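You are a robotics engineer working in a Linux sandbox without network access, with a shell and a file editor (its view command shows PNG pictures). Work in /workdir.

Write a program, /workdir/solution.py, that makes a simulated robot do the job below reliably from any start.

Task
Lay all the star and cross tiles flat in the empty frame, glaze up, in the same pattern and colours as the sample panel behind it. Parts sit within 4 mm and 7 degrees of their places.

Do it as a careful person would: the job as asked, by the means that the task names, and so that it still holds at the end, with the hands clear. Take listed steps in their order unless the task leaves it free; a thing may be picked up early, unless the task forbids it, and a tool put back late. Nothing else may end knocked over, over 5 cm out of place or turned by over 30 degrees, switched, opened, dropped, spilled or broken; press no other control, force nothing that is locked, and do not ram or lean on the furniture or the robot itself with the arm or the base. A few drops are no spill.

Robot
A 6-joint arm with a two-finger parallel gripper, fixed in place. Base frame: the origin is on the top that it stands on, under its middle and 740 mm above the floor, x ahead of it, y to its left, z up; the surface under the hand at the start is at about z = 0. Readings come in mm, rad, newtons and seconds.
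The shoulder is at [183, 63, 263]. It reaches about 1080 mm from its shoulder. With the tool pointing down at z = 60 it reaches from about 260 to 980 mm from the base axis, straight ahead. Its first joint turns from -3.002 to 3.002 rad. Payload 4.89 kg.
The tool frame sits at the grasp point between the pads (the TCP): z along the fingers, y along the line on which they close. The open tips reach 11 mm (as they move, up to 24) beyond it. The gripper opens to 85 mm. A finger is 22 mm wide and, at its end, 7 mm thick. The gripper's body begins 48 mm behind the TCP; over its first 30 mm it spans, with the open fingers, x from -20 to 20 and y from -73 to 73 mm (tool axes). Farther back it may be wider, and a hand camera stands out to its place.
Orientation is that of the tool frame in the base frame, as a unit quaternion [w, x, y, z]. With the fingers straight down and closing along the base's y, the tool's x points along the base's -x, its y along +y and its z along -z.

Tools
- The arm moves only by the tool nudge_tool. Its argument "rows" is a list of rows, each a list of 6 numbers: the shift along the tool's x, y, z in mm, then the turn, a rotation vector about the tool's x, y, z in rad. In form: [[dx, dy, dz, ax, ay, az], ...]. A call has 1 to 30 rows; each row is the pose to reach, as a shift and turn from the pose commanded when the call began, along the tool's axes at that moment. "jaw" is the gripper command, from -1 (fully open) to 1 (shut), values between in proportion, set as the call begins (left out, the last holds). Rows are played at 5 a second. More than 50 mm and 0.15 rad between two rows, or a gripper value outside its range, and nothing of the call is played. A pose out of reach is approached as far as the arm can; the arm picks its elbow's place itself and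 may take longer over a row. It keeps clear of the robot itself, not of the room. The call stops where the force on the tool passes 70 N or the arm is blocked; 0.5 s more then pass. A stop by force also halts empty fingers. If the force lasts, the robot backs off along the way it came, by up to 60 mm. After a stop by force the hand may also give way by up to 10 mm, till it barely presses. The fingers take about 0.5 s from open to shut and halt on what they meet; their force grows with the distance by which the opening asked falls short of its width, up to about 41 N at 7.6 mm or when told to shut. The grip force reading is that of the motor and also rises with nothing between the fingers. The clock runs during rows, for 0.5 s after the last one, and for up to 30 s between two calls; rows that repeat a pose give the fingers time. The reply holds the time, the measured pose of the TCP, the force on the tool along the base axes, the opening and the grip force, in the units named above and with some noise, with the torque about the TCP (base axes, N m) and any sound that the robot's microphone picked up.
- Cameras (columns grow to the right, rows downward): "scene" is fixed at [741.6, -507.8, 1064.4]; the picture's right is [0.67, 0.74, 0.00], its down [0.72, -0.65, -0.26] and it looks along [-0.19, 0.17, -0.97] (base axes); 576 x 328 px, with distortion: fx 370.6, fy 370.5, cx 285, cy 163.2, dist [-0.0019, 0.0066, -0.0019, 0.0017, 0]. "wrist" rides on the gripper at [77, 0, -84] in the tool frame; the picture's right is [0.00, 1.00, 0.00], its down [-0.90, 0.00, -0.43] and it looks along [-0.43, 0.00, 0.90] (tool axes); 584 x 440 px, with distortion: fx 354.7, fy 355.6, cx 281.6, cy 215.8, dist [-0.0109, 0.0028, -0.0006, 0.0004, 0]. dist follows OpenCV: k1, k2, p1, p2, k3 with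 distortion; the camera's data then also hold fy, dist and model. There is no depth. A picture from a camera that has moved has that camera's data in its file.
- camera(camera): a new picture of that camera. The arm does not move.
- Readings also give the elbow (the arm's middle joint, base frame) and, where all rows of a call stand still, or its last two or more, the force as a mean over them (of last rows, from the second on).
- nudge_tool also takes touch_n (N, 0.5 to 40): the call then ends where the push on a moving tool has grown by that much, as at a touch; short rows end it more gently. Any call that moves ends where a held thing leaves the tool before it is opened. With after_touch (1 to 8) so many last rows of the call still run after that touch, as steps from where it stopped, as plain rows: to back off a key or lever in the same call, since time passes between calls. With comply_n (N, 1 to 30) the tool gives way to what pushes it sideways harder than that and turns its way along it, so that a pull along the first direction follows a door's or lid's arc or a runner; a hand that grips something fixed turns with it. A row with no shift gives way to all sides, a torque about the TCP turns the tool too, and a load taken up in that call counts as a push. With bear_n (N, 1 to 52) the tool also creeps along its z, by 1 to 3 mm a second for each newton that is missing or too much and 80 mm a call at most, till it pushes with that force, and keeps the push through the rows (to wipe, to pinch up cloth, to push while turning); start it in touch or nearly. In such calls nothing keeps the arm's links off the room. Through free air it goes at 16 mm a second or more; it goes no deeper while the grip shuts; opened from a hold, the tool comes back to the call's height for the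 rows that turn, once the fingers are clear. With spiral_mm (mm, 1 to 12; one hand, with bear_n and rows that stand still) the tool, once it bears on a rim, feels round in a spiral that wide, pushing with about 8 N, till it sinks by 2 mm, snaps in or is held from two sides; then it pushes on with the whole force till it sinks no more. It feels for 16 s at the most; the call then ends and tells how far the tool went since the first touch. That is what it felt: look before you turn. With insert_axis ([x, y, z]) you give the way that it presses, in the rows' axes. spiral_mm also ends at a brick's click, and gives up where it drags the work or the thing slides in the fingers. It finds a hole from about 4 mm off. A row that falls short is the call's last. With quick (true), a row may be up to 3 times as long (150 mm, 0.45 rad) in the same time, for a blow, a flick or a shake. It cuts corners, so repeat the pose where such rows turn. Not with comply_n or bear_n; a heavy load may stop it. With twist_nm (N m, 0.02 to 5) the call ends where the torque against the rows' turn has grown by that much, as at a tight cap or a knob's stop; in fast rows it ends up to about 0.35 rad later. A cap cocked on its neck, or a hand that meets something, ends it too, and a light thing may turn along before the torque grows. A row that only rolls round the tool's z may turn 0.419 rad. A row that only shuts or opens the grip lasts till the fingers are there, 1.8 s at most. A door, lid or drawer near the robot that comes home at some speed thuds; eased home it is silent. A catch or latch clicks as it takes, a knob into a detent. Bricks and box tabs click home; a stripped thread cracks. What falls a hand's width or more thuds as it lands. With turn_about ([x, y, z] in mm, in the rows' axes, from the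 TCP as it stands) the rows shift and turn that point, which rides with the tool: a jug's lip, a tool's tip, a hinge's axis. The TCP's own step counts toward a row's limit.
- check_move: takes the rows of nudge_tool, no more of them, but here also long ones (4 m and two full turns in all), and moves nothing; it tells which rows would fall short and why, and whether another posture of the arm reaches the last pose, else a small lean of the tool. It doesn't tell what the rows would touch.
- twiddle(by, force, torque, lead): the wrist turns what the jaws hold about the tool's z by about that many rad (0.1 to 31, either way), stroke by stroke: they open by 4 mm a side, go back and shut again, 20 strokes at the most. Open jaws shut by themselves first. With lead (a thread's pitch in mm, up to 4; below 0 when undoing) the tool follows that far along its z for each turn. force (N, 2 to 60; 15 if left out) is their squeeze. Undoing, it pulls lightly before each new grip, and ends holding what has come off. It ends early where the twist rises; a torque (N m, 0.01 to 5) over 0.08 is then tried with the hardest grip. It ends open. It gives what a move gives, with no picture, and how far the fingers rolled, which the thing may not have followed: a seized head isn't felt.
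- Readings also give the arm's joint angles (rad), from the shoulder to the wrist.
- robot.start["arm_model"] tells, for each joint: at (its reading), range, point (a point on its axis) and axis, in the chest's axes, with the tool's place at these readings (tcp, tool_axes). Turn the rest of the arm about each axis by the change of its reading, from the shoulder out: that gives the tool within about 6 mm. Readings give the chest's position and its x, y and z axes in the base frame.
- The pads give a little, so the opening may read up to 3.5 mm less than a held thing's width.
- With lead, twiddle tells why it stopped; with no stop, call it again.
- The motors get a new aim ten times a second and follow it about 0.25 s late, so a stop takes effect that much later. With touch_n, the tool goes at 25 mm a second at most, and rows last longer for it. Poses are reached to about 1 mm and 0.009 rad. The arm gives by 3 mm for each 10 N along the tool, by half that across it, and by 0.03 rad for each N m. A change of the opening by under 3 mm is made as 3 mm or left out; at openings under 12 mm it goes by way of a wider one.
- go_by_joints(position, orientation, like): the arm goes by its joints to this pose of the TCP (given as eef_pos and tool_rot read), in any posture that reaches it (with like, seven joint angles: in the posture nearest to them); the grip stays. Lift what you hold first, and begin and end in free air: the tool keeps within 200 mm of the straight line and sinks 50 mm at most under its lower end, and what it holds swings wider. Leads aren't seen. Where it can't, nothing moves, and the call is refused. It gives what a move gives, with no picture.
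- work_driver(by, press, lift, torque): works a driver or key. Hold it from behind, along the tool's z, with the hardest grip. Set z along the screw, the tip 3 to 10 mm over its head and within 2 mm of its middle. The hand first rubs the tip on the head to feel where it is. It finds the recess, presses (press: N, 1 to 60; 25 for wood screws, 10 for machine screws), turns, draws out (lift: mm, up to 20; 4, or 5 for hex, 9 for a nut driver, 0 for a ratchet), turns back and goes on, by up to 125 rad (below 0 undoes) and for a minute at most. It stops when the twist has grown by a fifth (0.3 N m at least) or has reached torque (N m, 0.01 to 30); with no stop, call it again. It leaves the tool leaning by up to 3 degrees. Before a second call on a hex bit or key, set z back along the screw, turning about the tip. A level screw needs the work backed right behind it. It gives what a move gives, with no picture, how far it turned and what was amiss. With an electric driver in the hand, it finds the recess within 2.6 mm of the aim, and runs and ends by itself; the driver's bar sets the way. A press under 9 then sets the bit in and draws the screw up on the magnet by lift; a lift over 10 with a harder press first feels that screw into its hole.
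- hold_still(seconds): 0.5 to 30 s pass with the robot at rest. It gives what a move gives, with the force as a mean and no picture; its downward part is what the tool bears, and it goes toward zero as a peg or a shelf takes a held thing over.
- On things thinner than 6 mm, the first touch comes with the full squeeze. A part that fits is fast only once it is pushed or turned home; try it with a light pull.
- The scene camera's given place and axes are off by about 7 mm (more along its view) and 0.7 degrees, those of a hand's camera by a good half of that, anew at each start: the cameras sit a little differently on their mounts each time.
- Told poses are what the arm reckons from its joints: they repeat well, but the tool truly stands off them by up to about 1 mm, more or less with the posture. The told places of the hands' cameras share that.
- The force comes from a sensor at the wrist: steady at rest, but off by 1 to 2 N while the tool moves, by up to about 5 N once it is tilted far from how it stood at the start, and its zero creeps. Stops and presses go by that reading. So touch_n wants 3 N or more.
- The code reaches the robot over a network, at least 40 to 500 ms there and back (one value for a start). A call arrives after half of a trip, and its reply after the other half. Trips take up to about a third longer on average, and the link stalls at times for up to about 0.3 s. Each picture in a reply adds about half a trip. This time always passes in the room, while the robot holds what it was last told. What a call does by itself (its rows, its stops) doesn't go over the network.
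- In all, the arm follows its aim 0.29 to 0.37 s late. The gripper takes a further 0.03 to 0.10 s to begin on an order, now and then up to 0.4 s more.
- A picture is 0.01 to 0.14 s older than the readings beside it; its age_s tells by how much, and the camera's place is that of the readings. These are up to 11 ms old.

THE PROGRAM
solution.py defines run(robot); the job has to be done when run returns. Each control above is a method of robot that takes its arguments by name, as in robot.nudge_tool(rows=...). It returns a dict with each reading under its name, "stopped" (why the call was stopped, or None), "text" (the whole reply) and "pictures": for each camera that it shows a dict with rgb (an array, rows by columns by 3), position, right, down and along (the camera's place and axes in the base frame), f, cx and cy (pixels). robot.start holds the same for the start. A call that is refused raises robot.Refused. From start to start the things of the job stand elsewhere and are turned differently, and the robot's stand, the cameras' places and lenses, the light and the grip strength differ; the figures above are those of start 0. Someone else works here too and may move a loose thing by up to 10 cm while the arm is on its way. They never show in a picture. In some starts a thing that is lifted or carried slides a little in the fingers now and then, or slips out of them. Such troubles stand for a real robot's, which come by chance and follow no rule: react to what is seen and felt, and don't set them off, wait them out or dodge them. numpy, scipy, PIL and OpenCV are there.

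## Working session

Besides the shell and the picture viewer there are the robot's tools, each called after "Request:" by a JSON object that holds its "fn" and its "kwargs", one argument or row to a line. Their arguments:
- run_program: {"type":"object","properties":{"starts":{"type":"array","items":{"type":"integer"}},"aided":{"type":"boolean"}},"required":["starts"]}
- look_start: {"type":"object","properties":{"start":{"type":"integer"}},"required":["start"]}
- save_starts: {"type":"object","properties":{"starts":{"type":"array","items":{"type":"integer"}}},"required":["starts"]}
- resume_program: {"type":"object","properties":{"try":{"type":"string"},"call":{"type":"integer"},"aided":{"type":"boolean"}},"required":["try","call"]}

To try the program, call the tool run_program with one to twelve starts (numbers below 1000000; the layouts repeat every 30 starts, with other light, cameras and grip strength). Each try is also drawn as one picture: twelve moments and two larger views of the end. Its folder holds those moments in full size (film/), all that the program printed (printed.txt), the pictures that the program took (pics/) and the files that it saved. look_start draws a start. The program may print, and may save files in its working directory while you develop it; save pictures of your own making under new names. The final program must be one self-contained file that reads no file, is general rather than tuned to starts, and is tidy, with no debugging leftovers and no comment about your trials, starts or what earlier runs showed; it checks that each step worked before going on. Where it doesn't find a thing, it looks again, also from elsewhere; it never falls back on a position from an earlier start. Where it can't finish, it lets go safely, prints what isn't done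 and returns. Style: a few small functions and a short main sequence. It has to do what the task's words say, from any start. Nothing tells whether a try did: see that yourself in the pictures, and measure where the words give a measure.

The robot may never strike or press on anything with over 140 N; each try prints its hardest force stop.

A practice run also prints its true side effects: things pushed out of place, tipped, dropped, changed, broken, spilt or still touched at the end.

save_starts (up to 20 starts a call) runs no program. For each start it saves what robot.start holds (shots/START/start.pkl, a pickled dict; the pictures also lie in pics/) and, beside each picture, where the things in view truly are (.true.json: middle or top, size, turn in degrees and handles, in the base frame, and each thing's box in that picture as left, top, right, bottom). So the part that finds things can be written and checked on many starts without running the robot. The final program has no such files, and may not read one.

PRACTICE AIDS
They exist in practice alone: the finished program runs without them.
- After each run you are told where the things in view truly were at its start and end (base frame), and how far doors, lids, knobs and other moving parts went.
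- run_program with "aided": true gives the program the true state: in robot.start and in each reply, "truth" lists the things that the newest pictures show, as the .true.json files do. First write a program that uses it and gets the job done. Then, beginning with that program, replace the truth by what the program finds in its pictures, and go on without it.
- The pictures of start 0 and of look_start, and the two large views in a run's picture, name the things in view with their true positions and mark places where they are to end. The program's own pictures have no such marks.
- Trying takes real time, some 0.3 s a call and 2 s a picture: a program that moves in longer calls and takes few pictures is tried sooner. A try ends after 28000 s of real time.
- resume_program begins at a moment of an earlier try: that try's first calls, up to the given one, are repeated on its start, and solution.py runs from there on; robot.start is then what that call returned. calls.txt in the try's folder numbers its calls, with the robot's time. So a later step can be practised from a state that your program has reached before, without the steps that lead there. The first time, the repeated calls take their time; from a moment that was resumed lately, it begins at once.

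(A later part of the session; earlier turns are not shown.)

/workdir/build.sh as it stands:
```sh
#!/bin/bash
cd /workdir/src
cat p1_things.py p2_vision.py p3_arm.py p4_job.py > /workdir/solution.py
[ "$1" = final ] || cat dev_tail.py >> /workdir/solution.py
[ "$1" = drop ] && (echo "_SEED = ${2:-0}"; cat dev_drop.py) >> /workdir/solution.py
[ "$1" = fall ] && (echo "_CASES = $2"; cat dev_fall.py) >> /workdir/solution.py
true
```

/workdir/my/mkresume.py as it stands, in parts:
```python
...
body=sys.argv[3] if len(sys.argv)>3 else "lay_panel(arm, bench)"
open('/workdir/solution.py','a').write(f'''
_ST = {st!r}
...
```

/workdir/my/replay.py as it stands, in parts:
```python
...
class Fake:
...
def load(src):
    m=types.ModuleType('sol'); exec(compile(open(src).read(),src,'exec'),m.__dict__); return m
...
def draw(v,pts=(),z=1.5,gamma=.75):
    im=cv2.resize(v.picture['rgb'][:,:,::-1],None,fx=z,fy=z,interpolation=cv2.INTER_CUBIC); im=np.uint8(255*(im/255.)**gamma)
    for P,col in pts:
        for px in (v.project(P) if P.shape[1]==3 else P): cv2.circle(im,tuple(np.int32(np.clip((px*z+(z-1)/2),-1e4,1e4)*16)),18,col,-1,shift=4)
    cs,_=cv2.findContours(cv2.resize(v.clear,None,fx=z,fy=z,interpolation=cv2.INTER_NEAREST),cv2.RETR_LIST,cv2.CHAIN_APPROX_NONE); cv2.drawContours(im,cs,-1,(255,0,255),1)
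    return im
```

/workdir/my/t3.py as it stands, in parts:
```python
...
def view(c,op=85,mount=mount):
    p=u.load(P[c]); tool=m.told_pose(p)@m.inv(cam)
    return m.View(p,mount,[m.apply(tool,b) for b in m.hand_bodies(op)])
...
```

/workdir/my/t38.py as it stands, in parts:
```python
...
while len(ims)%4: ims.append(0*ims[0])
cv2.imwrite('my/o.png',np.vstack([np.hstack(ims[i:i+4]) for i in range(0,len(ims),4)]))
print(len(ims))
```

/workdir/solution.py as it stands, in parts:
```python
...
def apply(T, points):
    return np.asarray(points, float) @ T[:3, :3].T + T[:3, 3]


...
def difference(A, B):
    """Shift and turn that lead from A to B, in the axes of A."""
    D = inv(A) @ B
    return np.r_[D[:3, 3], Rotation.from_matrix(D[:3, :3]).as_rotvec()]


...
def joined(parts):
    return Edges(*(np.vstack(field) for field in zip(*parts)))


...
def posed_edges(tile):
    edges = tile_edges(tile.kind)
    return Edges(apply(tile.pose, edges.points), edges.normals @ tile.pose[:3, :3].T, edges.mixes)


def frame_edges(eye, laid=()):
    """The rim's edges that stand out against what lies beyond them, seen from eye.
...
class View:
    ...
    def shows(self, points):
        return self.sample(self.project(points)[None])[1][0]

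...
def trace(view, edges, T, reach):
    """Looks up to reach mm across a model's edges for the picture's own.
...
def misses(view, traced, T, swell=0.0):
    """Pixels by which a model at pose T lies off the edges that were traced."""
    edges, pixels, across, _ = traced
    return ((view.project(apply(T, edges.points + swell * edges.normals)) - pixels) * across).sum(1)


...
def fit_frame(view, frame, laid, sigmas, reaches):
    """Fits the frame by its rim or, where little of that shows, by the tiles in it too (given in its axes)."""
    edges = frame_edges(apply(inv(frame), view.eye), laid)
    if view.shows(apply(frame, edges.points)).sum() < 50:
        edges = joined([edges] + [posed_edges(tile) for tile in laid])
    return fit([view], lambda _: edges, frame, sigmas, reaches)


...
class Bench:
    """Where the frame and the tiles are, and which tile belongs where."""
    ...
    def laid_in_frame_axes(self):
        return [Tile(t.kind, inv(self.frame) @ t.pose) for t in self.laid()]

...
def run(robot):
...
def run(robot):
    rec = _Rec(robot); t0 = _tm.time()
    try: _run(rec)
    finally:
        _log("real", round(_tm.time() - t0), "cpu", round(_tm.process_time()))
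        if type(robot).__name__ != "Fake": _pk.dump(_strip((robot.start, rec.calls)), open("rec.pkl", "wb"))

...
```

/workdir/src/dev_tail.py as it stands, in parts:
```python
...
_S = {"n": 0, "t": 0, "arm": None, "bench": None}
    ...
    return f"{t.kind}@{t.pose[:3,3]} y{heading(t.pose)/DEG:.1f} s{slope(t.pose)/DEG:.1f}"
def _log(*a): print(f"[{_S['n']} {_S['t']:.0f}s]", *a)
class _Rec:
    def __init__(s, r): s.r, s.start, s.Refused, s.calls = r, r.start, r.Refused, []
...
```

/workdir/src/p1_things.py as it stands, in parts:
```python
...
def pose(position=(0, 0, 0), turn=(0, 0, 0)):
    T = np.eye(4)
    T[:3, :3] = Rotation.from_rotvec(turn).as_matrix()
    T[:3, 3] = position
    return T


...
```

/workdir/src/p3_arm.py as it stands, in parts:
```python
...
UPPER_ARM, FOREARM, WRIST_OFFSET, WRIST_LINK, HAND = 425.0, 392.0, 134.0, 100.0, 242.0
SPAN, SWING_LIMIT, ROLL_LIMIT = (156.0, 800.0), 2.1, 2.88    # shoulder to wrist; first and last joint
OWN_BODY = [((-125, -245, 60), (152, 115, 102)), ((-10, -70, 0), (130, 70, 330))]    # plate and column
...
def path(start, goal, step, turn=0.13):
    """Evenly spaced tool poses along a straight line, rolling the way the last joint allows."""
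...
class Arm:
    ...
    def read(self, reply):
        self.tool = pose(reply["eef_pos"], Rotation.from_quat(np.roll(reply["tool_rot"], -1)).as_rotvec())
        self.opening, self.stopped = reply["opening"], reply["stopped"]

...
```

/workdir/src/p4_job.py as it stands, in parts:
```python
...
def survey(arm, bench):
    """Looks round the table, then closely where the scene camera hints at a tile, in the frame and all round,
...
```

Request:
{"fn": "resume_program", "kwargs": {
  "try": "runs/018_start38",
  "call": 227
}}

```text
start 38: the program ran to its end; ended at 706 s after 216 calls; force stops 0; side effects: none; picture: runs/019_start38/film.png
truly, at the start (base frame, mm): tile frame middle [478.0, 210.0, 13.0], turned -1.0 degrees; corner tile middle [424.0, 395.0, 7.0], turned 47.0 degrees; corner tile middle [523.0, 377.0, 7.0], turned -64.0 degrees; corner tile middle [593.0, 357.0, 7.0], turned -6.0 degrees; edge tile middle [698.0, 264.0, 7.0], turned 10.0 degrees; edge tile middle [680.0, 341.0, 7.0], turned 1.0 degrees; edge tile middle [668.0, 437.0, 7.0], turned 40.0 degrees; edge tile middle [840.0, 233.0, 7.0], turned 2.0 degrees; edge tile middle [805.0, 311.0, 7.0], turned -17.0 degrees; edge tile middle [824.0, 445.0, 7.0], turned -23.0 degrees; white star tile middle [110.0, 259.0, 7.0], turned 2.0 degrees; yellow star tile middle [344.0, 32.0, 7.0], turned 1.0 degrees; blue star tile middle [263.0, 366.0, 7.0], turned 0.0 degrees; blue star tile middle [234.0, 118.0, 7.0], turned 29.0 degrees; yellow star tile middle [155.0, 465.0, 7.0], turned 3.0 degrees; white star tile middle [223.0, 237.0, 7.0], turned 26.0 degrees
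truly, at the end (base frame, mm): tile frame middle [479.0, 210.0, 13.0], turned -2.0 degrees; corner tile middle [581.0, 266.0, 23.0], turned 179.0 degrees; corner tile middle [579.0, 145.0, 23.0], turned 88.0 degrees; corner tile middle [380.0, 272.0, 23.0], turned -92.0 degrees; corner tile middle [376.0, 151.0, 23.0], turned -2.0 degrees; edge tile middle [379.0, 212.0, 23.0], turned -91.0 degrees; edge tile middle [436.0, 151.0, 23.0], turned -2.0 degrees; edge tile middle [440.0, 271.0, 23.0], turned 179.0 degrees; edge tile middle [516.0, 148.0, 23.0], turned -2.0 degrees; edge tile middle [520.0, 269.0, 23.0], turned 179.0 degrees; edge tile middle [579.0, 207.0, 23.0], turned 88.0 degrees; white star tile middle [397.0, 172.0, 23.0], turned -47.0 degrees; yellow star tile middle [479.0, 250.0, 23.0], turned 43.0 degrees; blue star tile middle [400.0, 252.0, 23.0], turned -46.0 degrees; blue star tile middle [557.0, 167.0, 23.0], turned 43.0 degrees; yellow star tile middle [478.0, 170.0, 23.0], turned -47.0 degrees
2:2.1/0.3 16:0.3/0.2
[102 533s] pick white@[222.7 236.6  14. ] y25.9 s0.0 cost 16.0 w 77.2 got 77.1 tilt 10 direct False
[105 541s]   set aside white@[268.6 254.8  15.5] y28.4 s0.2
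[105 541s]   -> 17 OPEN 2:2.1/0.3
[111 550s] pick white@[268.6 254.8  15.5] y28.4 s0.2 cost 0.0 w 77.2 got 77.1 tilt 0 direct True
[113 553s]   held [-0.1 -0.7  0.  -0.  -0.   0. ] 77.1
[119 561s]   -> 17 ok 2:2.2/0.3 17:1.0/0.3
[125 570s] pick blue@[232.5 117.2  14. ] y29.3 s0.0 cost 18.1 w 77.2 got 77.1 tilt 30 direct False
[128 579s]   set aside blue@[268.3 224.2  15.6] y58.5 s0.3
[128 579s]   -> 14 OPEN 2:2.2/0.3
[134 588s] pick blue@[268.3 224.2  15.6] y58.5 s0.3 cost 0.2 w 77.2 got 77.1 tilt 0 direct True
[136 591s]   held [ 0.3  0.   0.  -0.  -0.  -0.1] 77.1
[142 599s]   -> 14 ok 1:2.1/0.1 2:2.2/0.3 14:0.8/0.3
[148 609s] pick blue@[262.1 365.1  14. ] y0.3 s0.0 cost 0.0 w 77.2 got 77.1 tilt 0 direct True
[149 611s] STOP stopped in row 4: the held thing left the tool; the commanded pose is now the measured one [314.1, 321.6, 61.6] [0.2, 0.4, 0.6] 63.1
[150 612s]   LAY FAILED 15 63.1
[152 613s] LOOK_FOR [314.3 321.5  61.7] {'blue': 1} -> {} ['blue@[269.  357.9  14. ] y-2.5 s0.0']
[156 617s] inspect 15 0:0.6/0.1 1:2.1/0.1 2:2.2/0.4 3:1.2/0.1 4:1.2/0.1 5:1.1/0.3 6:0.3/0.3 7:0.7/0.3 8:0.5/0.2 9:1.0/0.1 10:1.2/0.3 11:1.0/0.1 14:0.9/0.2 16:0.5/0.3 17:1.2/0.3
[156 617s]   -> 15 OPEN 1:2.1/0.1 2:2.2/0.4
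[164 631s] pick blue@[269.  357.9  14. ] y-2.5 s0.0 cost 0.4 w 77.2 got 77.1 tilt 0 direct True
[166 634s]   held [-0.4 -0.1  0.   0.   0.  -0.1] 77.1
[174 643s]   -> 15 ok 1:2.1/0.1 2:2.2/0.4 15:0.2/0.2
[180 653s] pick white@[109.4 258.3  14. ] y1.9 s0.0 cost 16.5 w 77.2 got 77.1 tilt 10 direct False
[183 661s]   set aside white@[150.7 318.1  15.6] y-1.7 s0.3
[183 661s]   -> 12 OPEN 1:2.1/0.1 2:2.2/0.4
[189 670s] pick white@[150.7 318.1  15.6] y-1.7 s0.3 cost 0.0 w 77.2 got 77.1 tilt 0 direct True
[191 672s]   held [ 0.3  0.3  0.   0.   0.  -0.1] 77.1
[197 680s]   -> 12 ok 1:2.1/0.1 2:2.2/0.4 12:0.8/0.0
[203 690s] pick yellow@[154.5 464.6  14. ] y2.5 s0.0 cost 0.0 w 77.2 got 77.1 tilt 0 direct True
[205 694s]   held [ 0.2  0.2  0.   0.  -0.  -0.1] 77.1
[212 702s]   -> 13 ok 1:2.1/0.1 2:2.2/0.4 13:0.6/0.2
[216 706s] inspect 18 0:0.8/0.2 1:2.1/0.1 2:2.2/0.5 3:0.7/0.2 4:1.3/0.0 5:1.4/0.2 6:0.3/0.2 7:0.9/0.2 8:0.5/0.3 9:0.7/0.1 10:1.5/0.4 11:1.4/0.2 12:1.1/0.0 13:0.4/0.2 14:1.0/0.2 15:0.3/0.1 16:0.5/0.2 17:1.3/0.3
All tiles lie in the frame as in the sample.
[216 706s] real 293 cpu 20
```

```bash
cd /workdir; head -24 runs/019_start38/printed.txt | cut -c1-200; python - <<'E'
import sys,numpy as np
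sys.path.insert(0,'/workdir/my'); import replay,pickle
_,calls=pickle.load(open('/workdir/runs/019_start38/rec.pkl','rb'))
for c in range(1,14):
    n,k,o=calls[c-1]
    print(c,n,{a:b for a,b in k.items() if a!='rows'},len(k.get('rows',[])),o.get('eef_pos'),o.get('opening'),o.get('ft_force'))
E
```

```text
[3 364s]   ROOMIER [-12.   20.8   0. ]
[10 382s]   SLID corner@[555.  159.6  30. ] y-121.3 s0.0
[10 382s] pick corner@[554.7 159.1  30. ] y-121.1 s0.0 FAILED
[12 383s] LOOK_FOR [559.7 138.8  30. ] {'corner': 1} -> {} ['corner@[543.1 179.6  30. ] y-121.3 s0.0']
[12 383s]   -> 2 OPEN 1:2.2/0.1
[18 395s] pick corner@[543.1 179.6  30. ] y-121.3 s0.0 cost 0.0 w 9.7 got 9.7 tilt 0 direct True
[20 398s]   held [ 0.7 -0.4  0.   0.  -0.  -0.6] 9.7
[26 407s]   -> 2 ok 2:1.9/0.2
[32 419s] pick cross@[811.5  76.6  14. ] y4.5 s0.0 cost 0.0 w 52.3 got 51.7 tilt 0 direct True
[34 422s]   held [ 0.3  0.5  0.  -0.   0.   0.2] 51.7
[40 431s]   -> 11 ok 11:0.7/0.0
[47 445s] pick edge@[839.6 212.5  14. ] y2.4 s0.0 cost 0.0 w 21.4 got 21.1 tilt 0 direct True
[49 448s]   held [ 0.  -0.3  0.   0.  -0.   0.1] 21.1
[58 460s]   -> 5 ok 1:2.0/0.1 5:0.4/0.1
[65 474s] pick edge@[815.7 425.9  14. ] y-22.9 s0.0 cost 2.0 w 21.4 got 21.6 tilt 0 direct True
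[67 478s]   held [ 0.8  0.8  0.  -0.  -0.  -0.1] 21.6
[73 488s]   -> 6 ok 2:2.4/0.2 6:0.3/0.3
[79 497s] pick yellow@[343.1  31.   14. ] y0.9 s0.0 cost 16.0 w 77.2 got 77.1 tilt 10 direct False
[82 505s]   set aside yellow@[412.4 -18.9  15.4] y-1.7 s0.3
[82 505s]   -> 16 OPEN 2:2.4/0.2
[88 513s] pick yellow@[412.4 -18.9  15.4] y-1.7 s0.3 cost 0.0 w 77.2 got 77.1 tilt 0 direct True
[90 516s]   held [-0.3  0.3  0.  -0.  -0.  -0. ] 77.1
[96 524s]   -> 16 ok 2:2.1/0.3 16:0.3/0.2
[102 533s] pick white@[222.7 236.6  14. ] y25.9 s0.0 cost 16.0 w 77.2 got 77.1 tilt 10 direct False
1 hold_still {'seconds': 0.5} 0 [772.5, 152.9, 269.4] 85.3 [-0.9, -1.1, 0.3]
2 nudge_tool {'jaw': -1.0} 6 [555.7, 180.2, 144.1] 85.3 [0.2, -1.3, 0.7]
3 camera {'camera': 'wrist'} 0 None None None
4 nudge_tool {'jaw': -1.0} 23 [549.8, 145.2, 112.1] 85.3 [0.0, 0.0, 1.1]
5 nudge_tool {'jaw': -1.0} 6 [547.4, 135.5, 104.4] 85.3 [0.3, 0.2, 0.1]
6 nudge_tool {'jaw': 1.0} 3 [547.4, 135.5, 104.3] 0.0 [0.2, 0.1, -0.2]
7 nudge_tool {} 2 [547.3, 135.5, 66.3] 0.0 [0.1, 0.0, 0.9]
8 nudge_tool {'touch_n': 4} 9 [547.2, 135.8, 53.2] 0.0 [-0.6, -0.4, 4.4]
9 nudge_tool {'bear_n': 6} 14 [536.8, 155.0, 53.1] 0.0 [2.8, -3.2, 7.7]
10 nudge_tool {} 4 [535.3, 156.3, 100.4] 0.0 [0.3, 0.7, -0.2]
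11 nudge_tool {'jaw': -1.0} 3 [542.4, 101.9, 168.5] 85.3 [1.2, 1.4, -0.5]
12 camera {'camera': 'wrist'} 0 None None None
13 nudge_tool {'jaw': -1.0} 13 [561.7, 162.2, 98.2] 85.3 [0.3, -0.3, 0.7]
```

```bash
cd /workdir; sed -i 's/(156.0, 800.0)/(154.0, 800.0)/' src/p3_arm.py
python - <<'E'
p='src/dev_tail.py'; s=open(p).read()
s=s.replace('''def _log(*a): print(f"[{_S['n']} {_S['t']:.0f}s]", *a)''','''def _log(*a):
    with open("log.txt", "a") as f: print(f"[{_S['n']} {_S['t']:.0f}s]", *a, file=f)''')
open(p,'w').write(s)
E
cat > my/odd.sh <<'E'
#!/bin/bash
for d in "$@"; do echo "== $d $(tail -1 $d/printed.txt | cut -c1-60) | $(grep real $d/log.txt) | worst $(grep inspect $d/log.txt | tail -1 | grep -oE ':[0-9.]+/' | tr -d ':/' | sort -n | tail -1)"; grep -E "FAILED|STOP|REFOUND|CLOSE|LOOK_FOR|HINTS|TEXT|NONE|survey.*: |Stopped|Trace|Error|DROP|SLID|FALLEN" $d/log.txt | sed -E 's/; the commanded pose[^[]*\[/ [/; s/stopped in row/row/; s/the force on the tool changed by as much as was asked/touch/' | cut -c1-${W:-150}; done
E
cat > my/score.py <<'E'
"""Scores the true end state that run_program prints: paste into stdin."""
E
rm my/score.py; ./build.sh
```

```text
(no output)
```

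Request:
{"fn": "run_program", "kwargs": {
  "starts": [46,68,41,32,39,47,43,33]
}}

```text
start 46: the program ran to its end; ended at 527 s after 337 calls; force stops 0; side effects: none; picture: runs/020_start46/film.png
truly, at the start (base frame, mm): tile frame middle [562.0, -176.0, 13.0], turned -44.0 degrees; corner tile middle [595.0, 16.0, 7.0], turned -42.0 degrees; corner tile middle [638.0, -51.0, 7.0], turned -46.0 degrees; corner tile middle [717.0, -101.0, 7.0], turned -25.0 degrees; corner tile middle [767.0, -139.0, 7.0], turned -62.0 degrees; edge tile middle [757.0, -307.0, 7.0], turned -40.0 degrees; edge tile middle [808.0, -265.0, 7.0], turned -35.0 degrees; edge tile middle [846.0, -188.0, 7.0], turned -33.0 degrees; edge tile middle [835.0, -421.0, 7.0], turned -18.0 degrees; edge tile middle [887.0, -340.0, 7.0], turned -60.0 degrees; edge tile middle [974.0, -156.0, 7.0], turned -74.0 degrees; white star tile middle [364.0, 68.0, 7.0], turned -42.0 degrees; yellow star tile middle [287.0, -170.0, 7.0], turned -72.0 degrees; blue star tile middle [547.0, 80.0, 7.0], turned -39.0 degrees; blue star tile middle [252.0, -44.0, 7.0], turned -58.0 degrees; yellow star tile middle [466.0, 162.0, 7.0], turned -37.0 degrees
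truly, at the end (base frame, mm): tile frame middle [562.0, -176.0, 13.0], turned -44.0 degrees; corner tile middle [676.0, -204.0, 23.0], turned 135.0 degrees; corner tile middle [592.0, -290.0, 23.0], turned 46.0 degrees; corner tile middle [448.0, -150.0, 23.0], turned -45.0 degrees; corner tile middle [532.0, -63.0, 23.0], turned -134.0 degrees; edge tile middle [490.0, -107.0, 23.0], turned -134.0 degrees; edge tile middle [491.0, -193.0, 23.0], turned -44.0 degrees; edge tile middle [549.0, -248.0, 23.0], turned -44.0 degrees; edge tile middle [632.0, -161.0, 23.0], turned 136.0 degrees; edge tile middle [575.0, -105.0, 23.0], turned 136.0 degrees; edge tile middle [633.0, -245.0, 23.0], turned 46.0 degrees; white star tile middle [476.0, -150.0, 23.0], turned -89.0 degrees; yellow star tile middle [590.0, -148.0, 23.0], turned -44.0 degrees; blue star tile middle [592.0, -261.0, 23.0], turned -89.0 degrees; blue star tile middle [532.0, -93.0, 23.0], turned -44.0 degrees; yellow star tile middle [534.0, -206.0, 23.0], turned -89.0 degrees
All tiles lie in the frame as in the sample.

start 68: the program ran to its end; ended at 618 s after 379 calls; force stops 0; side effects: none; picture: runs/020_start68/film.png
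truly, at the start (base frame, mm): tile frame middle [478.0, 210.0, 13.0], turned -1.0 degrees; corner tile middle [345.0, 407.0, 7.0], turned 26.0 degrees; corner tile middle [424.0, 395.0, 7.0], turned 47.0 degrees; corner tile middle [523.0, 377.0, 7.0], turned -64.0 degrees; corner tile middle [593.0, 357.0, 7.0], turned -6.0 degrees; edge tile middle [698.0, 264.0, 7.0], turned 10.0 degrees; edge tile middle [680.0, 341.0, 7.0], turned 1.0 degrees; edge tile middle [668.0, 437.0, 7.0], turned 40.0 degrees; edge tile middle [840.0, 233.0, 7.0], turned 2.0 degrees; edge tile middle [805.0, 311.0, 7.0], turned -17.0 degrees; edge tile middle [824.0, 445.0, 7.0], turned -23.0 degrees; white star tile middle [110.0, 259.0, 7.0], turned 2.0 degrees; yellow star tile middle [344.0, 32.0, 7.0], turned 1.0 degrees; blue star tile middle [263.0, 366.0, 7.0], turned 0.0 degrees; blue star tile middle [234.0, 118.0, 7.0], turned 29.0 degrees; yellow star tile middle [155.0, 465.0, 7.0], turned 3.0 degrees
truly, at the end (base frame, mm): tile frame middle [478.0, 210.0, 13.0], turned -1.0 degrees; corner tile middle [581.0, 268.0, 23.0], turned 179.0 degrees; corner tile middle [578.0, 148.0, 23.0], turned 89.0 degrees; corner tile middle [380.0, 272.0, 23.0], turned -91.0 degrees; corner tile middle [377.0, 152.0, 23.0], turned -1.0 degrees; edge tile middle [379.0, 213.0, 23.0], turned -91.0 degrees; edge tile middle [437.0, 152.0, 23.0], turned -1.0 degrees; edge tile middle [518.0, 149.0, 23.0], turned -2.0 degrees; edge tile middle [521.0, 269.0, 23.0], turned 178.0 degrees; edge tile middle [440.0, 271.0, 23.0], turned 178.0 degrees; edge tile middle [579.0, 207.0, 23.0], turned 88.0 degrees; white star tile middle [398.0, 172.0, 23.0], turned -47.0 degrees; yellow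 star tile middle [482.0, 250.0, 23.0], turned 43.0 degrees; blue star tile middle [401.0, 252.0, 23.0], turned -46.0 degrees; blue star tile middle [558.0, 169.0, 23.0], turned 44.0 degrees; yellow star tile middle [478.0, 170.0, 23.0], turned -46.0 degrees
All tiles lie in the frame as in the sample.

start 41: the program ran to its end; ended at 633 s after 338 calls; force stops 0; side effects: none; picture: runs/020_start41/film.png
truly, at the start (base frame, mm): tile frame middle [566.0, -184.0, 13.0], turned -45.0 degrees; corner tile middle [602.0, 26.0, 7.0], turned -27.0 degrees; corner tile middle [642.0, -30.0, 7.0], turned -66.0 degrees; corner tile middle [713.0, -95.0, 7.0], turned -10.0 degrees; corner tile middle [785.0, -136.0, 7.0], turned -54.0 degrees; edge tile middle [723.0, -377.0, 7.0], turned -56.0 degrees; edge tile middle [777.0, -250.0, 7.0], turned -45.0 degrees; edge tile middle [846.0, -192.0, 7.0], turned -12.0 degrees; edge tile middle [850.0, -412.0, 7.0], turned -60.0 degrees; edge tile middle [873.0, -336.0, 7.0], turned 132.0 degrees; edge tile middle [943.0, -252.0, 7.0], turned -9.0 degrees; white star tile middle [342.0, 90.0, 7.0], turned -52.0 degrees; yellow star tile middle [365.0, -268.0, 7.0], turned -27.0 degrees; blue star tile middle [546.0, 96.0, 7.0], turned -26.0 degrees; blue star tile middle [341.0, -55.0, 7.0], turned -49.0 degrees; yellow star tile middle [452.0, 172.0, 7.0], turned -21.0 degrees
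truly, at the end (base frame, mm): tile frame middle [566.0, -184.0, 13.0], turned -45.0 degrees; corner tile middle [679.0, -212.0, 23.0], turned 135.0 degrees; corner tile middle [595.0, -296.0, 23.0], turned 47.0 degrees; corner tile middle [452.0, -156.0, 23.0], turned -45.0 degrees; corner tile middle [538.0, -71.0, 23.0], turned -136.0 degrees; edge tile middle [579.0, -113.0, 23.0], turned 135.0 degrees; edge tile middle [494.0, -114.0, 23.0], turned -135.0 degrees; edge tile middle [494.0, -197.0, 23.0], turned -45.0 degrees; edge tile middle [635.0, -169.0, 23.0], turned 135.0 degrees; edge tile middle [553.0, -254.0, 23.0], turned -44.0 degrees; edge tile middle [636.0, -255.0, 23.0], turned 44.0 degrees; white star tile middle [481.0, -156.0, 23.0], turned -90.0 degrees; yellow star tile middle [594.0, -154.0, 23.0], turned 0.0 degrees; blue star tile middle [537.0, -100.0, 23.0], turned -45.0 degrees; blue star tile middle [595.0, -267.0, 23.0], turned -45.0 degrees; yellow star tile middle [537.0, -212.0, 23.0], turned -45.0 degrees
All tiles lie in the frame as in the sample.

start 32: the program ran to its end; ended at 675 s after 378 calls; force stops 0; side effects: none; picture: runs/020_start32/film.png
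truly, at the start (base frame, mm): tile frame middle [278.0, -537.0, 13.0], turned -94.0 degrees; corner tile middle [433.0, -427.0, 7.0], turned -64.0 degrees; corner tile middle [470.0, -502.0, 7.0], turned -103.0 degrees; corner tile middle [428.0, -581.0, 7.0], turned -78.0 degrees; corner tile middle [427.0, -654.0, 7.0], turned -88.0 degrees; edge tile middle [313.0, -739.0, 7.0], turned -83.0 degrees; edge tile middle [377.0, -740.0, 7.0], turned -100.0 degrees; edge tile middle [500.0, -744.0, 7.0], turned -107.0 degrees; edge tile middle [266.0, -901.0, 7.0], turned -74.0 degrees; edge tile middle [374.0, -872.0, 7.0], turned -115.0 degrees; edge tile middle [511.0, -864.0, 7.0], turned -68.0 degrees; white star tile middle [302.0, -191.0, 7.0], turned -84.0 degrees; yellow star tile middle [200.0, -318.0, 7.0], turned -106.0 degrees; blue star tile middle [458.0, -345.0, 7.0], turned -86.0 degrees; blue star tile middle [190.0, -161.0, 7.0], turned -103.0 degrees; yellow star tile middle [448.0, -178.0, 7.0], turned -68.0 degrees
truly, at the end (base frame, mm): tile frame middle [278.0, -537.0, 13.0], turned -94.0 degrees; corner tile middle [210.0, -632.0, 23.0], turned -5.0 degrees; corner tile middle [331.0, -642.0, 23.0], turned 86.0 degrees; corner tile middle [225.0, -432.0, 23.0], turned -95.0 degrees; corner tile middle [347.0, -442.0, 23.0], turned 175.0 degrees; edge tile middle [286.0, -436.0, 23.0], turned 176.0 degrees; edge tile middle [221.0, -492.0, 23.0], turned -95.0 degrees; edge tile middle [215.0, -572.0, 23.0], turned -95.0 degrees; edge tile middle [334.0, -582.0, 23.0], turned 86.0 degrees; edge tile middle [341.0, -502.0, 23.0], turned 86.0 degrees; edge tile middle [271.0, -637.0, 23.0], turned -3.0 degrees; white star tile middle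 [244.0, -454.0, 23.0], turned -94.0 degrees; yellow star tile middle [317.0, -541.0, 23.0], turned -95.0 degrees; blue star tile middle [231.0, -614.0, 23.0], turned -95.0 degrees; blue star tile middle [324.0, -461.0, 23.0], turned -94.0 degrees; yellow star tile middle [238.0, -534.0, 23.0], turned -94.0 degrees
All tiles lie in the frame as in the sample.

start 39: the program ran to its end; ended at 577 s after 359 calls; force stops 0; side effects: none; picture: runs/020_start39/film.png
truly, at the start (base frame, mm): tile frame middle [184.0, 566.0, 13.0], turned 45.0 degrees; corner tile middle [9.0, 603.0, 7.0], turned 41.0 degrees; corner tile middle [28.0, 677.0, 7.0], turned 24.0 degrees; corner tile middle [107.0, 682.0, 7.0], turned 37.0 degrees; corner tile middle [113.0, 762.0, 7.0], turned 55.0 degrees; edge tile middle [344.0, 715.0, 7.0], turned 25.0 degrees; edge tile middle [279.0, 795.0, 7.0], turned 57.0 degrees; edge tile middle [184.0, 817.0, 7.0], turned 41.0 degrees; edge tile middle [431.0, 823.0, 7.0], turned 75.0 degrees; edge tile middle [351.0, 874.0, 7.0], turned 37.0 degrees; edge tile middle [208.0, 974.0, 7.0], turned 27.0 degrees; white star tile middle [-73.0, 354.0, 7.0], turned 49.0 degrees; yellow star tile middle [103.0, 356.0, 7.0], turned 38.0 degrees; blue star tile middle [-80.0, 526.0, 7.0], turned 55.0 degrees; blue star tile middle [1.0, 270.0, 7.0], turned 30.0 degrees; yellow star tile middle [-193.0, 573.0, 7.0], turned 105.0 degrees
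truly, at the end (base frame, mm): tile frame middle [184.0, 566.0, 13.0], turned 45.0 degrees; corner tile middle [299.0, 595.0, 23.0], turned 134.0 degrees; corner tile middle [212.0, 679.0, 23.0], turned -135.0 degrees; corner tile middle [155.0, 451.0, 23.0], turned 45.0 degrees; corner tile middle [70.0, 538.0, 23.0], turned -45.0 degrees; edge tile middle [113.0, 495.0, 23.0], turned -45.0 degrees; edge tile middle [114.0, 580.0, 23.0], turned -135.0 degrees; edge tile middle [197.0, 495.0, 23.0], turned 45.0 degrees; edge tile middle [170.0, 636.0, 23.0], turned -135.0 degrees; edge tile middle [255.0, 551.0, 23.0], turned 45.0 degrees; edge tile middle [254.0, 637.0, 23.0], turned 135.0 degrees; white star tile middle [155.0, 481.0, 23.0], turned 0.0 degrees; yellow star tile middle [156.0, 593.0, 23.0], turned 45.0 degrees; blue star tile middle [269.0, 595.0, 23.0], turned 0.0 degrees; blue star tile middle [99.0, 537.0, 23.0], turned 45.0 degrees; yellow star tile middle [212.0, 537.0, 23.0], turned 45.0 degrees
All tiles lie in the frame as in the sample.

start 47: the program ran to its end; ended at 682 s after 411 calls; force stops 0; side effects: none; picture: runs/020_start47/film.png
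truly, at the start (base frame, mm): tile frame middle [536.0, -261.0, 13.0], turned 0.0 degrees; corner tile middle [410.0, -64.0, 7.0], turned 4.0 degrees; corner tile middle [499.0, -44.0, 7.0], turned 153.0 degrees; corner tile middle [568.0, -55.0, 7.0], turned 8.0 degrees; corner tile middle [566.0, -126.0, 7.0], turned 4.0 degrees; edge tile middle [751.0, -217.0, 7.0], turned 28.0 degrees; edge tile middle [731.0, -114.0, 7.0], turned -6.0 degrees; edge tile middle [723.0, -13.0, 7.0], turned 23.0 degrees; edge tile middle [877.0, -187.0, 7.0], turned 10.0 degrees; edge tile middle [891.0, -119.0, 7.0], turned 1.0 degrees; edge tile middle [905.0, -49.0, 7.0], turned -14.0 degrees; white star tile middle [207.0, -187.0, 7.0], turned -3.0 degrees; yellow star tile middle [323.0, -387.0, 7.0], turned -14.0 degrees; blue star tile middle [314.0, -49.0, 7.0], turned 9.0 degrees; blue star tile middle [177.0, -330.0, 7.0], turned 1.0 degrees; yellow star tile middle [192.0, -64.0, 7.0], turned -1.0 degrees
truly, at the end (base frame, mm): tile frame middle [536.0, -261.0, 13.0], turned 0.0 degrees; corner tile middle [437.0, -200.0, 23.0], turned -91.0 degrees; corner tile middle [636.0, -201.0, 23.0], turned -179.0 degrees; corner tile middle [635.0, -322.0, 23.0], turned 90.0 degrees; corner tile middle [435.0, -320.0, 23.0], turned 0.0 degrees; edge tile middle [436.0, -260.0, 23.0], turned -90.0 degrees; edge tile middle [497.0, -319.0, 23.0], turned 0.0 degrees; edge tile middle [575.0, -320.0, 23.0], turned 0.0 degrees; edge tile middle [498.0, -200.0, 23.0], turned 180.0 degrees; edge tile middle [576.0, -201.0, 23.0], turned 180.0 degrees; edge tile middle [634.0, -261.0, 23.0], turned 90.0 degrees; white star tile middle [456.0, -300.0, 23.0], turned 0.0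 degrees; yellow star tile middle [536.0, -220.0, 23.0], turned 0.0 degrees; blue star tile middle [614.0, -301.0, 23.0], turned 0.0 degrees; blue star tile middle [458.0, -220.0, 23.0], turned 45.0 degrees; yellow star tile middle [537.0, -301.0, 23.0], turned 0.0 degrees
All tiles lie in the frame as in the sample.

start 43: the program ran to its end; ended at 601 s after 361 calls; force stops 0; side effects: none; picture: runs/020_start43/film.png
truly, at the start (base frame, mm): tile frame middle [193.0, 563.0, 13.0], turned 47.0 degrees; corner tile middle [-7.0, 654.0, 7.0], turned 36.0 degrees; corner tile middle [70.0, 640.0, 7.0], turned -66.0 degrees; corner tile middle [95.0, 706.0, 7.0], turned 32.0 degrees; corner tile middle [122.0, 768.0, 7.0], turned 69.0 degrees; edge tile middle [329.0, 724.0, 7.0], turned 46.0 degrees; edge tile middle [266.0, 783.0, 7.0], turned 24.0 degrees; edge tile middle [203.0, 864.0, 7.0], turned 69.0 degrees; edge tile middle [447.0, 814.0, 7.0], turned 62.0 degrees; edge tile middle [402.0, 872.0, 7.0], turned 54.0 degrees; edge tile middle [314.0, 943.0, 7.0], turned 42.0 degrees; white star tile middle [-75.0, 356.0, 7.0], turned 58.0 degrees; yellow star tile middle [95.0, 349.0, 7.0], turned 19.0 degrees; blue star tile middle [-97.0, 554.0, 7.0], turned 86.0 degrees; blue star tile middle [85.0, 205.0, 7.0], turned 50.0 degrees; yellow star tile middle [-177.0, 449.0, 7.0], turned 42.0 degrees
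truly, at the end (base frame, mm): tile frame middle [193.0, 563.0, 13.0], turned 47.0 degrees; corner tile middle [219.0, 677.0, 23.0], turned -134.0 degrees; corner tile middle [306.0, 595.0, 23.0], turned 136.0 degrees; corner tile middle [167.0, 449.0, 23.0], turned 47.0 degrees; corner tile middle [81.0, 532.0, 23.0], turned -43.0 degrees; edge tile middle [125.0, 490.0, 23.0], turned -43.0 degrees; edge tile middle [209.0, 493.0, 23.0], turned 47.0 degrees; edge tile middle [263.0, 550.0, 23.0], turned 47.0 degrees; edge tile middle [123.0, 575.0, 23.0], turned -133.0 degrees; edge tile middle [178.0, 633.0, 23.0], turned -133.0 degrees; edge tile middle [262.0, 636.0, 23.0], turned 138.0 degrees; white star tile middle [167.0, 477.0, 23.0], turned 47.0 degrees; yellow star tile middle [164.0, 591.0, 23.0], turned 46.0 degrees; blue star tile middle [277.0, 593.0, 23.0], turned 47.0 degrees; blue star tile middle [109.0, 532.0, 23.0], turned 91.0 degrees; yellow star tile middle [221.0, 535.0, 23.0], turned 2.0 degrees
All tiles lie in the frame as in the sample.

start 33: the program ran to its end; ended at 538 s after 335 calls; force stops 0; side effects: none; picture: runs/020_start33/film.png
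truly, at the start (base frame, mm): tile frame middle [527.0, 227.0, 13.0], turned 4.0 degrees; corner tile middle [407.0, 394.0, 7.0], turned -43.0 degrees; corner tile middle [483.0, 374.0, 7.0], turned -9.0 degrees; corner tile middle [579.0, 390.0, 7.0], turned 133.0 degrees; corner tile middle [666.0, 407.0, 7.0], turned 10.0 degrees; edge tile middle [765.0, 170.0, 7.0], turned -177.0 degrees; edge tile middle [732.0, 274.0, 7.0], turned 11.0 degrees; edge tile middle [745.0, 356.0, 7.0], turned -7.0 degrees; edge tile middle [836.0, 268.0, 7.0], turned -4.0 degrees; edge tile middle [897.0, 336.0, 7.0], turned -3.0 degrees; edge tile middle [831.0, 502.0, 7.0], turned -5.0 degrees; white star tile middle [208.0, 255.0, 7.0], turned 6.0 degrees; yellow star tile middle [317.0, 135.0, 7.0], turned -15.0 degrees; blue star tile middle [315.0, 370.0, 7.0], turned 17.0 degrees; blue star tile middle [200.0, 137.0, 7.0], turned -4.0 degrees; yellow star tile middle [180.0, 421.0, 7.0], turned -1.0 degrees
truly, at the end (base frame, mm): tile frame middle [527.0, 227.0, 13.0], turned 3.0 degrees; corner tile middle [624.0, 293.0, 23.0], turned -176.0 degrees; corner tile middle [631.0, 174.0, 23.0], turned 94.0 degrees; corner tile middle [429.0, 161.0, 23.0], turned 4.0 degrees; corner tile middle [423.0, 282.0, 23.0], turned -86.0 degrees; edge tile middle [483.0, 284.0, 23.0], turned -176.0 degrees; edge tile middle [427.0, 222.0, 23.0], turned -87.0 degrees; edge tile middle [490.0, 165.0, 23.0], turned 4.0 degrees; edge tile middle [570.0, 170.0, 23.0], turned 3.0 degrees; edge tile middle [564.0, 289.0, 23.0], turned -177.0 degrees; edge tile middle [625.0, 234.0, 23.0], turned 93.0 degrees; white star tile middle [449.0, 183.0, 23.0], turned -42.0 degrees; yellow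 star tile middle [525.0, 267.0, 23.0], turned 3.0 degrees; blue star tile middle [609.0, 192.0, 23.0], turned 3.0 degrees; blue star tile middle [445.0, 262.0, 23.0], turned 3.0 degrees; yellow star tile middle [529.0, 187.0, 23.0], turned -42.0 degrees
All tiles lie in the frame as in the sample.
```

```bash
cd /workdir; mkdir -p src_v6; cp src/*.py src_v6/; W=135 my/odd.sh runs/020_*
```

```text
== runs/020_start32 All tiles lie in the frame as in the sample. | [378 674s] real 636 cpu 30 | worst 1.7
[163 290s]   LAY FAILED 8 21.3
[200 360s] CLOSE corner@[ 191.1 -649.3   30. ] y-2.5 s0.0 -> None
[200 360s] pick corner@[ 191.1 -649.3   30. ] y-2.5 s0.0 FAILED
== runs/020_start33 All tiles lie in the frame as in the sample. | [335 537s] real 525 cpu 28 | worst 1.6
== runs/020_start39 All tiles lie in the frame as in the sample. | [359 577s] real 556 cpu 32 | worst 1.5
[180 300s] STOP row 6: the held thing left the tool [356.9, 663.6, 66.6] [0.3, 0.1, -0.6] 38.9
[181 301s]   LAY FAILED 11 38.9
[183 303s] LOOK_FOR [356.7 663.6  66.6] {'cross': 1} -> {} ['cross@[394.7 695.   14. ] y35.1 s0.0']
[295 483s] STOP row 6: the held thing left the tool [67.2, 431.7, 61.5] [0.5, -0.2, 0.0] 63.1
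[296 484s]   LAY FAILED 12 63.1
[298 486s] LOOK_FOR [ 67.2 431.7  61.4] {'white': 1} -> {} ['white@[ -6.2 397.7  14. ] y33.0 s0.0']
[324 528s] STOP row 15: touch [-55.5, 341.6, 19.6] [-0.1, 0.3, -0.9] 76.8
== runs/020_start41 All tiles lie in the frame as in the sample. | [338 633s] real 592 cpu 29 | worst 2.0
[57 110s] CLOSE corner@[ 594.8 -323.8   30. ] y46.7 s0.0 -> None
[57 110s] pick corner@[ 594.8 -323.8   30. ] y46.7 s0.0 FAILED
[105 203s] CLOSE corner@[ 703.4 -213.1   30. ] y135.2 s0.0 -> None
[105 203s] pick corner@[ 703.4 -213.1   30. ] y135.2 s0.0 FAILED
[123 239s] FRAME REFOUND False [ 564.  -183.8   -0. ] -44.91
[158 305s] CLOSE edge@[591.3 -99.7  30. ] y135.2 s0.0 -> None
[158 305s] pick edge@[591.3 -99.7  30. ] y135.2 s0.0 FAILED
[160 308s] CLOSE cross@[ 536.5 -154.8   30. ] y44.8 s0.0 -> None
[160 308s] pick cross@[ 536.5 -154.8   30. ] y44.8 s0.0 FAILED
[209 403s] CLOSE corner@[ 595.7 -323.8   30. ] y46.7 s0.0 -> None
[209 403s] pick corner@[ 595.7 -323.8   30. ] y46.7 s0.0 FAILED
[235 458s] CLOSE corner@[ 594.  -323.4   30. ] y46.6 s0.0 -> None
[235 458s] pick corner@[ 594.  -323.4   30. ] y46.6 s0.0 FAILED
== runs/020_start43 All tiles lie in the frame as in the sample. | [361 601s] real 574 cpu 30 | worst 2.5
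[129 219s] CLOSE corner@[330.6 595.4  30. ] y136.1 s0.0 -> None
[129 219s] pick corner@[330.6 595.4  30. ] y136.1 s0.0 FAILED
[131 223s] CLOSE corner@[ 54.9 531.5  30. ] y-43.9 s0.0 -> None
[131 223s] pick corner@[ 54.9 531.5  30. ] y-43.9 s0.0 FAILED
[148 250s] FRAME REFOUND True [192.9 562.2  -0. ] 46.33
[167 281s] FRAME REFOUND True [193.1 561.8  -0. ] 46.31
[251 434s] CLOSE corner@[219.3 702.2  30. ] y-133.7 s0.0 -> None
[251 434s] pick corner@[219.3 702.2  30. ] y-133.7 s0.0 FAILED
[283 484s] CLOSE corner@[ 54.1 531.9  30. ] y-43.8 s0.0 -> None
[283 484s] pick corner@[ 54.1 531.9  30. ] y-43.8 s0.0 FAILED
[313 528s] CLOSE edge@[276.8 534.1  30. ] y46.5 s0.0 -> None
[313 528s] pick edge@[276.8 534.1  30. ] y46.5 s0.0 FAILED
[315 531s] CLOSE corner@[ 55.3 531.7  30. ] y-43.8 s0.0 -> None
[315 531s] pick corner@[ 55.3 531.7  30. ] y-43.8 s0.0 FAILED
[334 564s] FRAME REFOUND True [193.  562.1  -0. ] 46.31
== runs/020_start46 All tiles lie in the frame as in the sample. | [337 527s] real 514 cpu 27 | worst 1.7
== runs/020_start47 All tiles lie in the frame as in the sample. | [411 682s] real 640 cpu 32 | worst 2.1
[203 334s] FRAME REFOUND True [ 535.6 -260.5   -0. ] -0.04
[214 350s] FRAME REFOUND True [ 535.6 -260.7   -0. ] -0.1
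[305 507s] CLOSE corner@[ 418.5 -180.8   30. ] y-90.8 s0.0 -> None
[305 507s] pick corner@[ 418.5 -180.8   30. ] y-90.8 s0.0 FAILED
[359 597s] CLOSE corner@[ 418.2 -181.4   30. ] y-91.1 s0.0 -> None
[359 597s] pick corner@[ 418.2 -181.4   30. ] y-91.1 s0.0 FAILED
== runs/020_start68 All tiles lie in the frame as in the sample. | [379 618s] real 589 cpu 31 | worst 1.7
```

```bash
cd /workdir; cat > my/t39.py <<'E'
import sys,numpy as np,cv2
sys.path.insert(0,'my'); import replay
np.set_printoptions(suppress=True,precision=1,linewidth=220)
ims=[]
for d,cs in [('runs/020_start41',[123]),('runs/020_start43',[148,167,334]),('runs/020_start47',[203,214])]:
    m=replay.load(d+'/solution.py'); m._log=lambda *a:None
    orig=m.Bench.track_frame
    def tf(self,view):
        fr=self.frame; ok=orig(self,view)
        if not ok:
            laid=self.laid_in_frame_axes()
            f,q=m.fit_frame(view,fr,laid,m.FLAT/10,(4,2,1,1))
            e=m.frame_edges(m.apply(m.inv(fr),view.eye),laid); n=view.shows(m.apply(fr,e.points)).sum()
            if n<50: e=m.joined([e]+[m.posed_edges(t) for t in laid])
            tr=m.trace(view,e,f,1); mis=m.misses(view,tr,f)
            print(d,m._S['n'],round(q,2),n,tr[3],len(mis),m.difference(fr,f)*[1,1,1,57,57,57])
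            im=replay.draw(view,[(m.apply(f,e.points),(0,0,255)),(tr[1][abs(mis)<1],(0,255,0))],z=1); cv2.putText(im,f"{d[-2:]}:{m._S['n']}",(5,20),0,.6,(0,255,255),1); ims.append(im)
        return ok
    m.Bench.track_frame=tf
    try: m.run(replay.Fake(d,max(cs)))
    except replay.End as e: pass
while len(ims)%3: ims.append(0*ims[0])
cv2.imwrite('my/o.png',np.vstack([np.hstack(ims[i:i+3]) for i in range(0,len(ims),3)]))
E
python my/t39.py
```

```text
runs/020_start41 121 0.59 58 56 56 [ 1.1 -1.2  0.  -0.   0.   1.2]
runs/020_start43 146 0.52 35 257 257 [ 0.2  0.1 -0.   0.   0.  -0.2]
runs/020_start43 165 0.54 46 324 324 [-0.4 -0.2 -0.   0.   0.  -0.1]
runs/020_start43 332 0.56 21 365 357 [ 0.1 -0.  -0.  -0.  -0.  -0.5]
runs/020_start47 201 0.51 44 270 270 [ 0.2 -0.  -0.   0.   0.   0.2]
runs/020_start47 212 0.58 42 280 280 [ 0.1  0.  -0.  -0.   0.   0.2]
```

View /workdir/my/o.png

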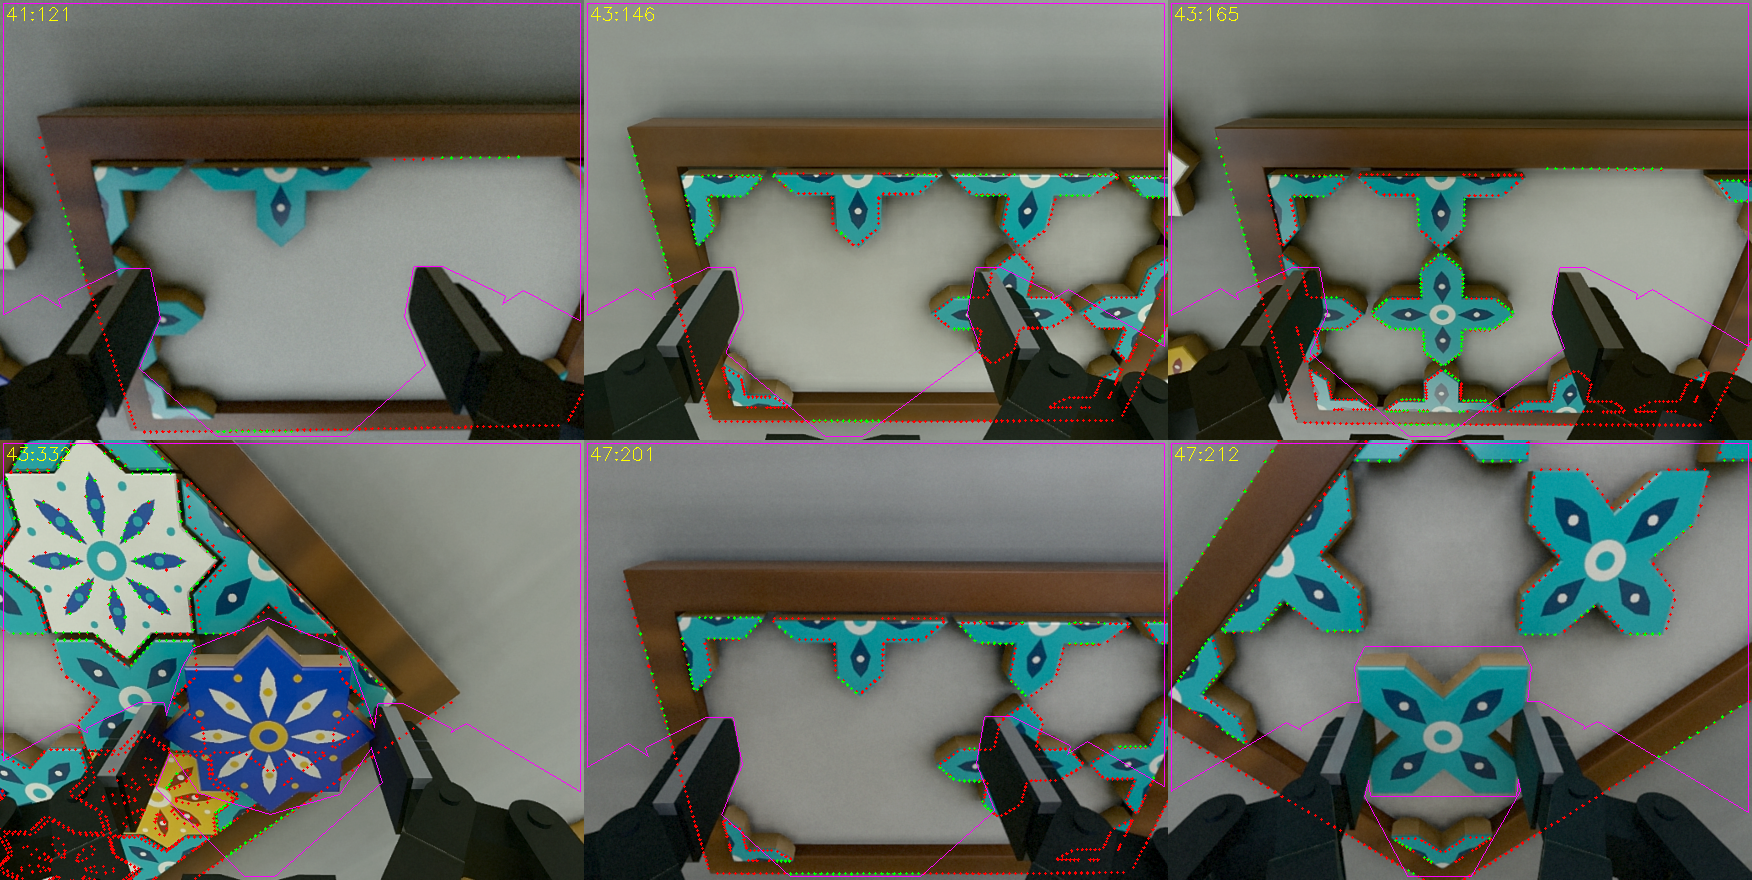

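```bash
cd /workdir; cat > my/t40.py <<'E'
import sys,numpy as np,cv2,pickle,glob
from multiprocessing import Pool
sys.path.insert(0,'my'); import replay
def go(d):
    m=replay.load(d+'/solution.py'); m._log=lambda *a:None
    orig=m.Bench.track_frame; out=[]; first=[]
    def tf(self,view):
        if not first: first.append(self.frame)
        out.append(dict(n=m._S['n'],frame=self.frame,f0=first[0],laid=[tuple(t) for t in self.laid_in_frame_axes()],pic=view.picture,mount=view.mount,clear=np.packbits(view.clear)))
        return orig(self,view)
    m.Bench.track_frame=tf
    try: m.run(replay.Fake(d))
    except replay.End as e: print(d,'diverged',e)
    pickle.dump(out,open('/tmp/tf_'+d.split('/')[-1]+'.pkl','wb'))
    y=np.array([m.difference(o['f0'],o['frame']) for o in out])
    print(d,len(out),'yaw rms %.2f max %.2f  xy rms %.2f max %.2f'%(np.sqrt((y[:,5]**2).mean())*57.3,abs(y[:,5]).max()*57.3,np.sqrt((y[:,:2]**2).sum(1).mean()),np.linalg.norm(y[:,:2],axis=1).max()))
if __name__=='__main__': Pool(2).map(go,sorted(glob.glob('runs/020_*')))
E
OMP_NUM_THREADS=1 python my/t40.py
```

```text
All tiles lie in the frame as in the sample.
runs/020_start33 41 yaw rms 0.13 max 0.29  xy rms 0.28 max 0.70
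All tiles lie in the frame as in the sample.
runs/020_start39 39 yaw rms 0.10 max 0.41  xy rms 0.34 max 0.82
All tiles lie in the frame as in the sample.
runs/020_start46 37 yaw rms 0.07 max 0.21  xy rms 0.64 max 1.32
All tiles lie in the frame as in the sample.
runs/020_start47 51 yaw rms 0.08 max 0.19  xy rms 0.86 max 1.40
All tiles lie in the frame as in the sample.
runs/020_start32 43 yaw rms 0.10 max 0.27  xy rms 0.44 max 1.00
All tiles lie in the frame as in the sample.
runs/020_start41 44 yaw rms 0.20 max 0.97  xy rms 0.76 max 1.49
All tiles lie in the frame as in the sample.
runs/020_start43 46 yaw rms 0.07 max 0.17  xy rms 0.81 max 1.58
All tiles lie in the frame as in the sample.
runs/020_start68 48 yaw rms 0.08 max 0.22  xy rms 0.41 max 0.81
```

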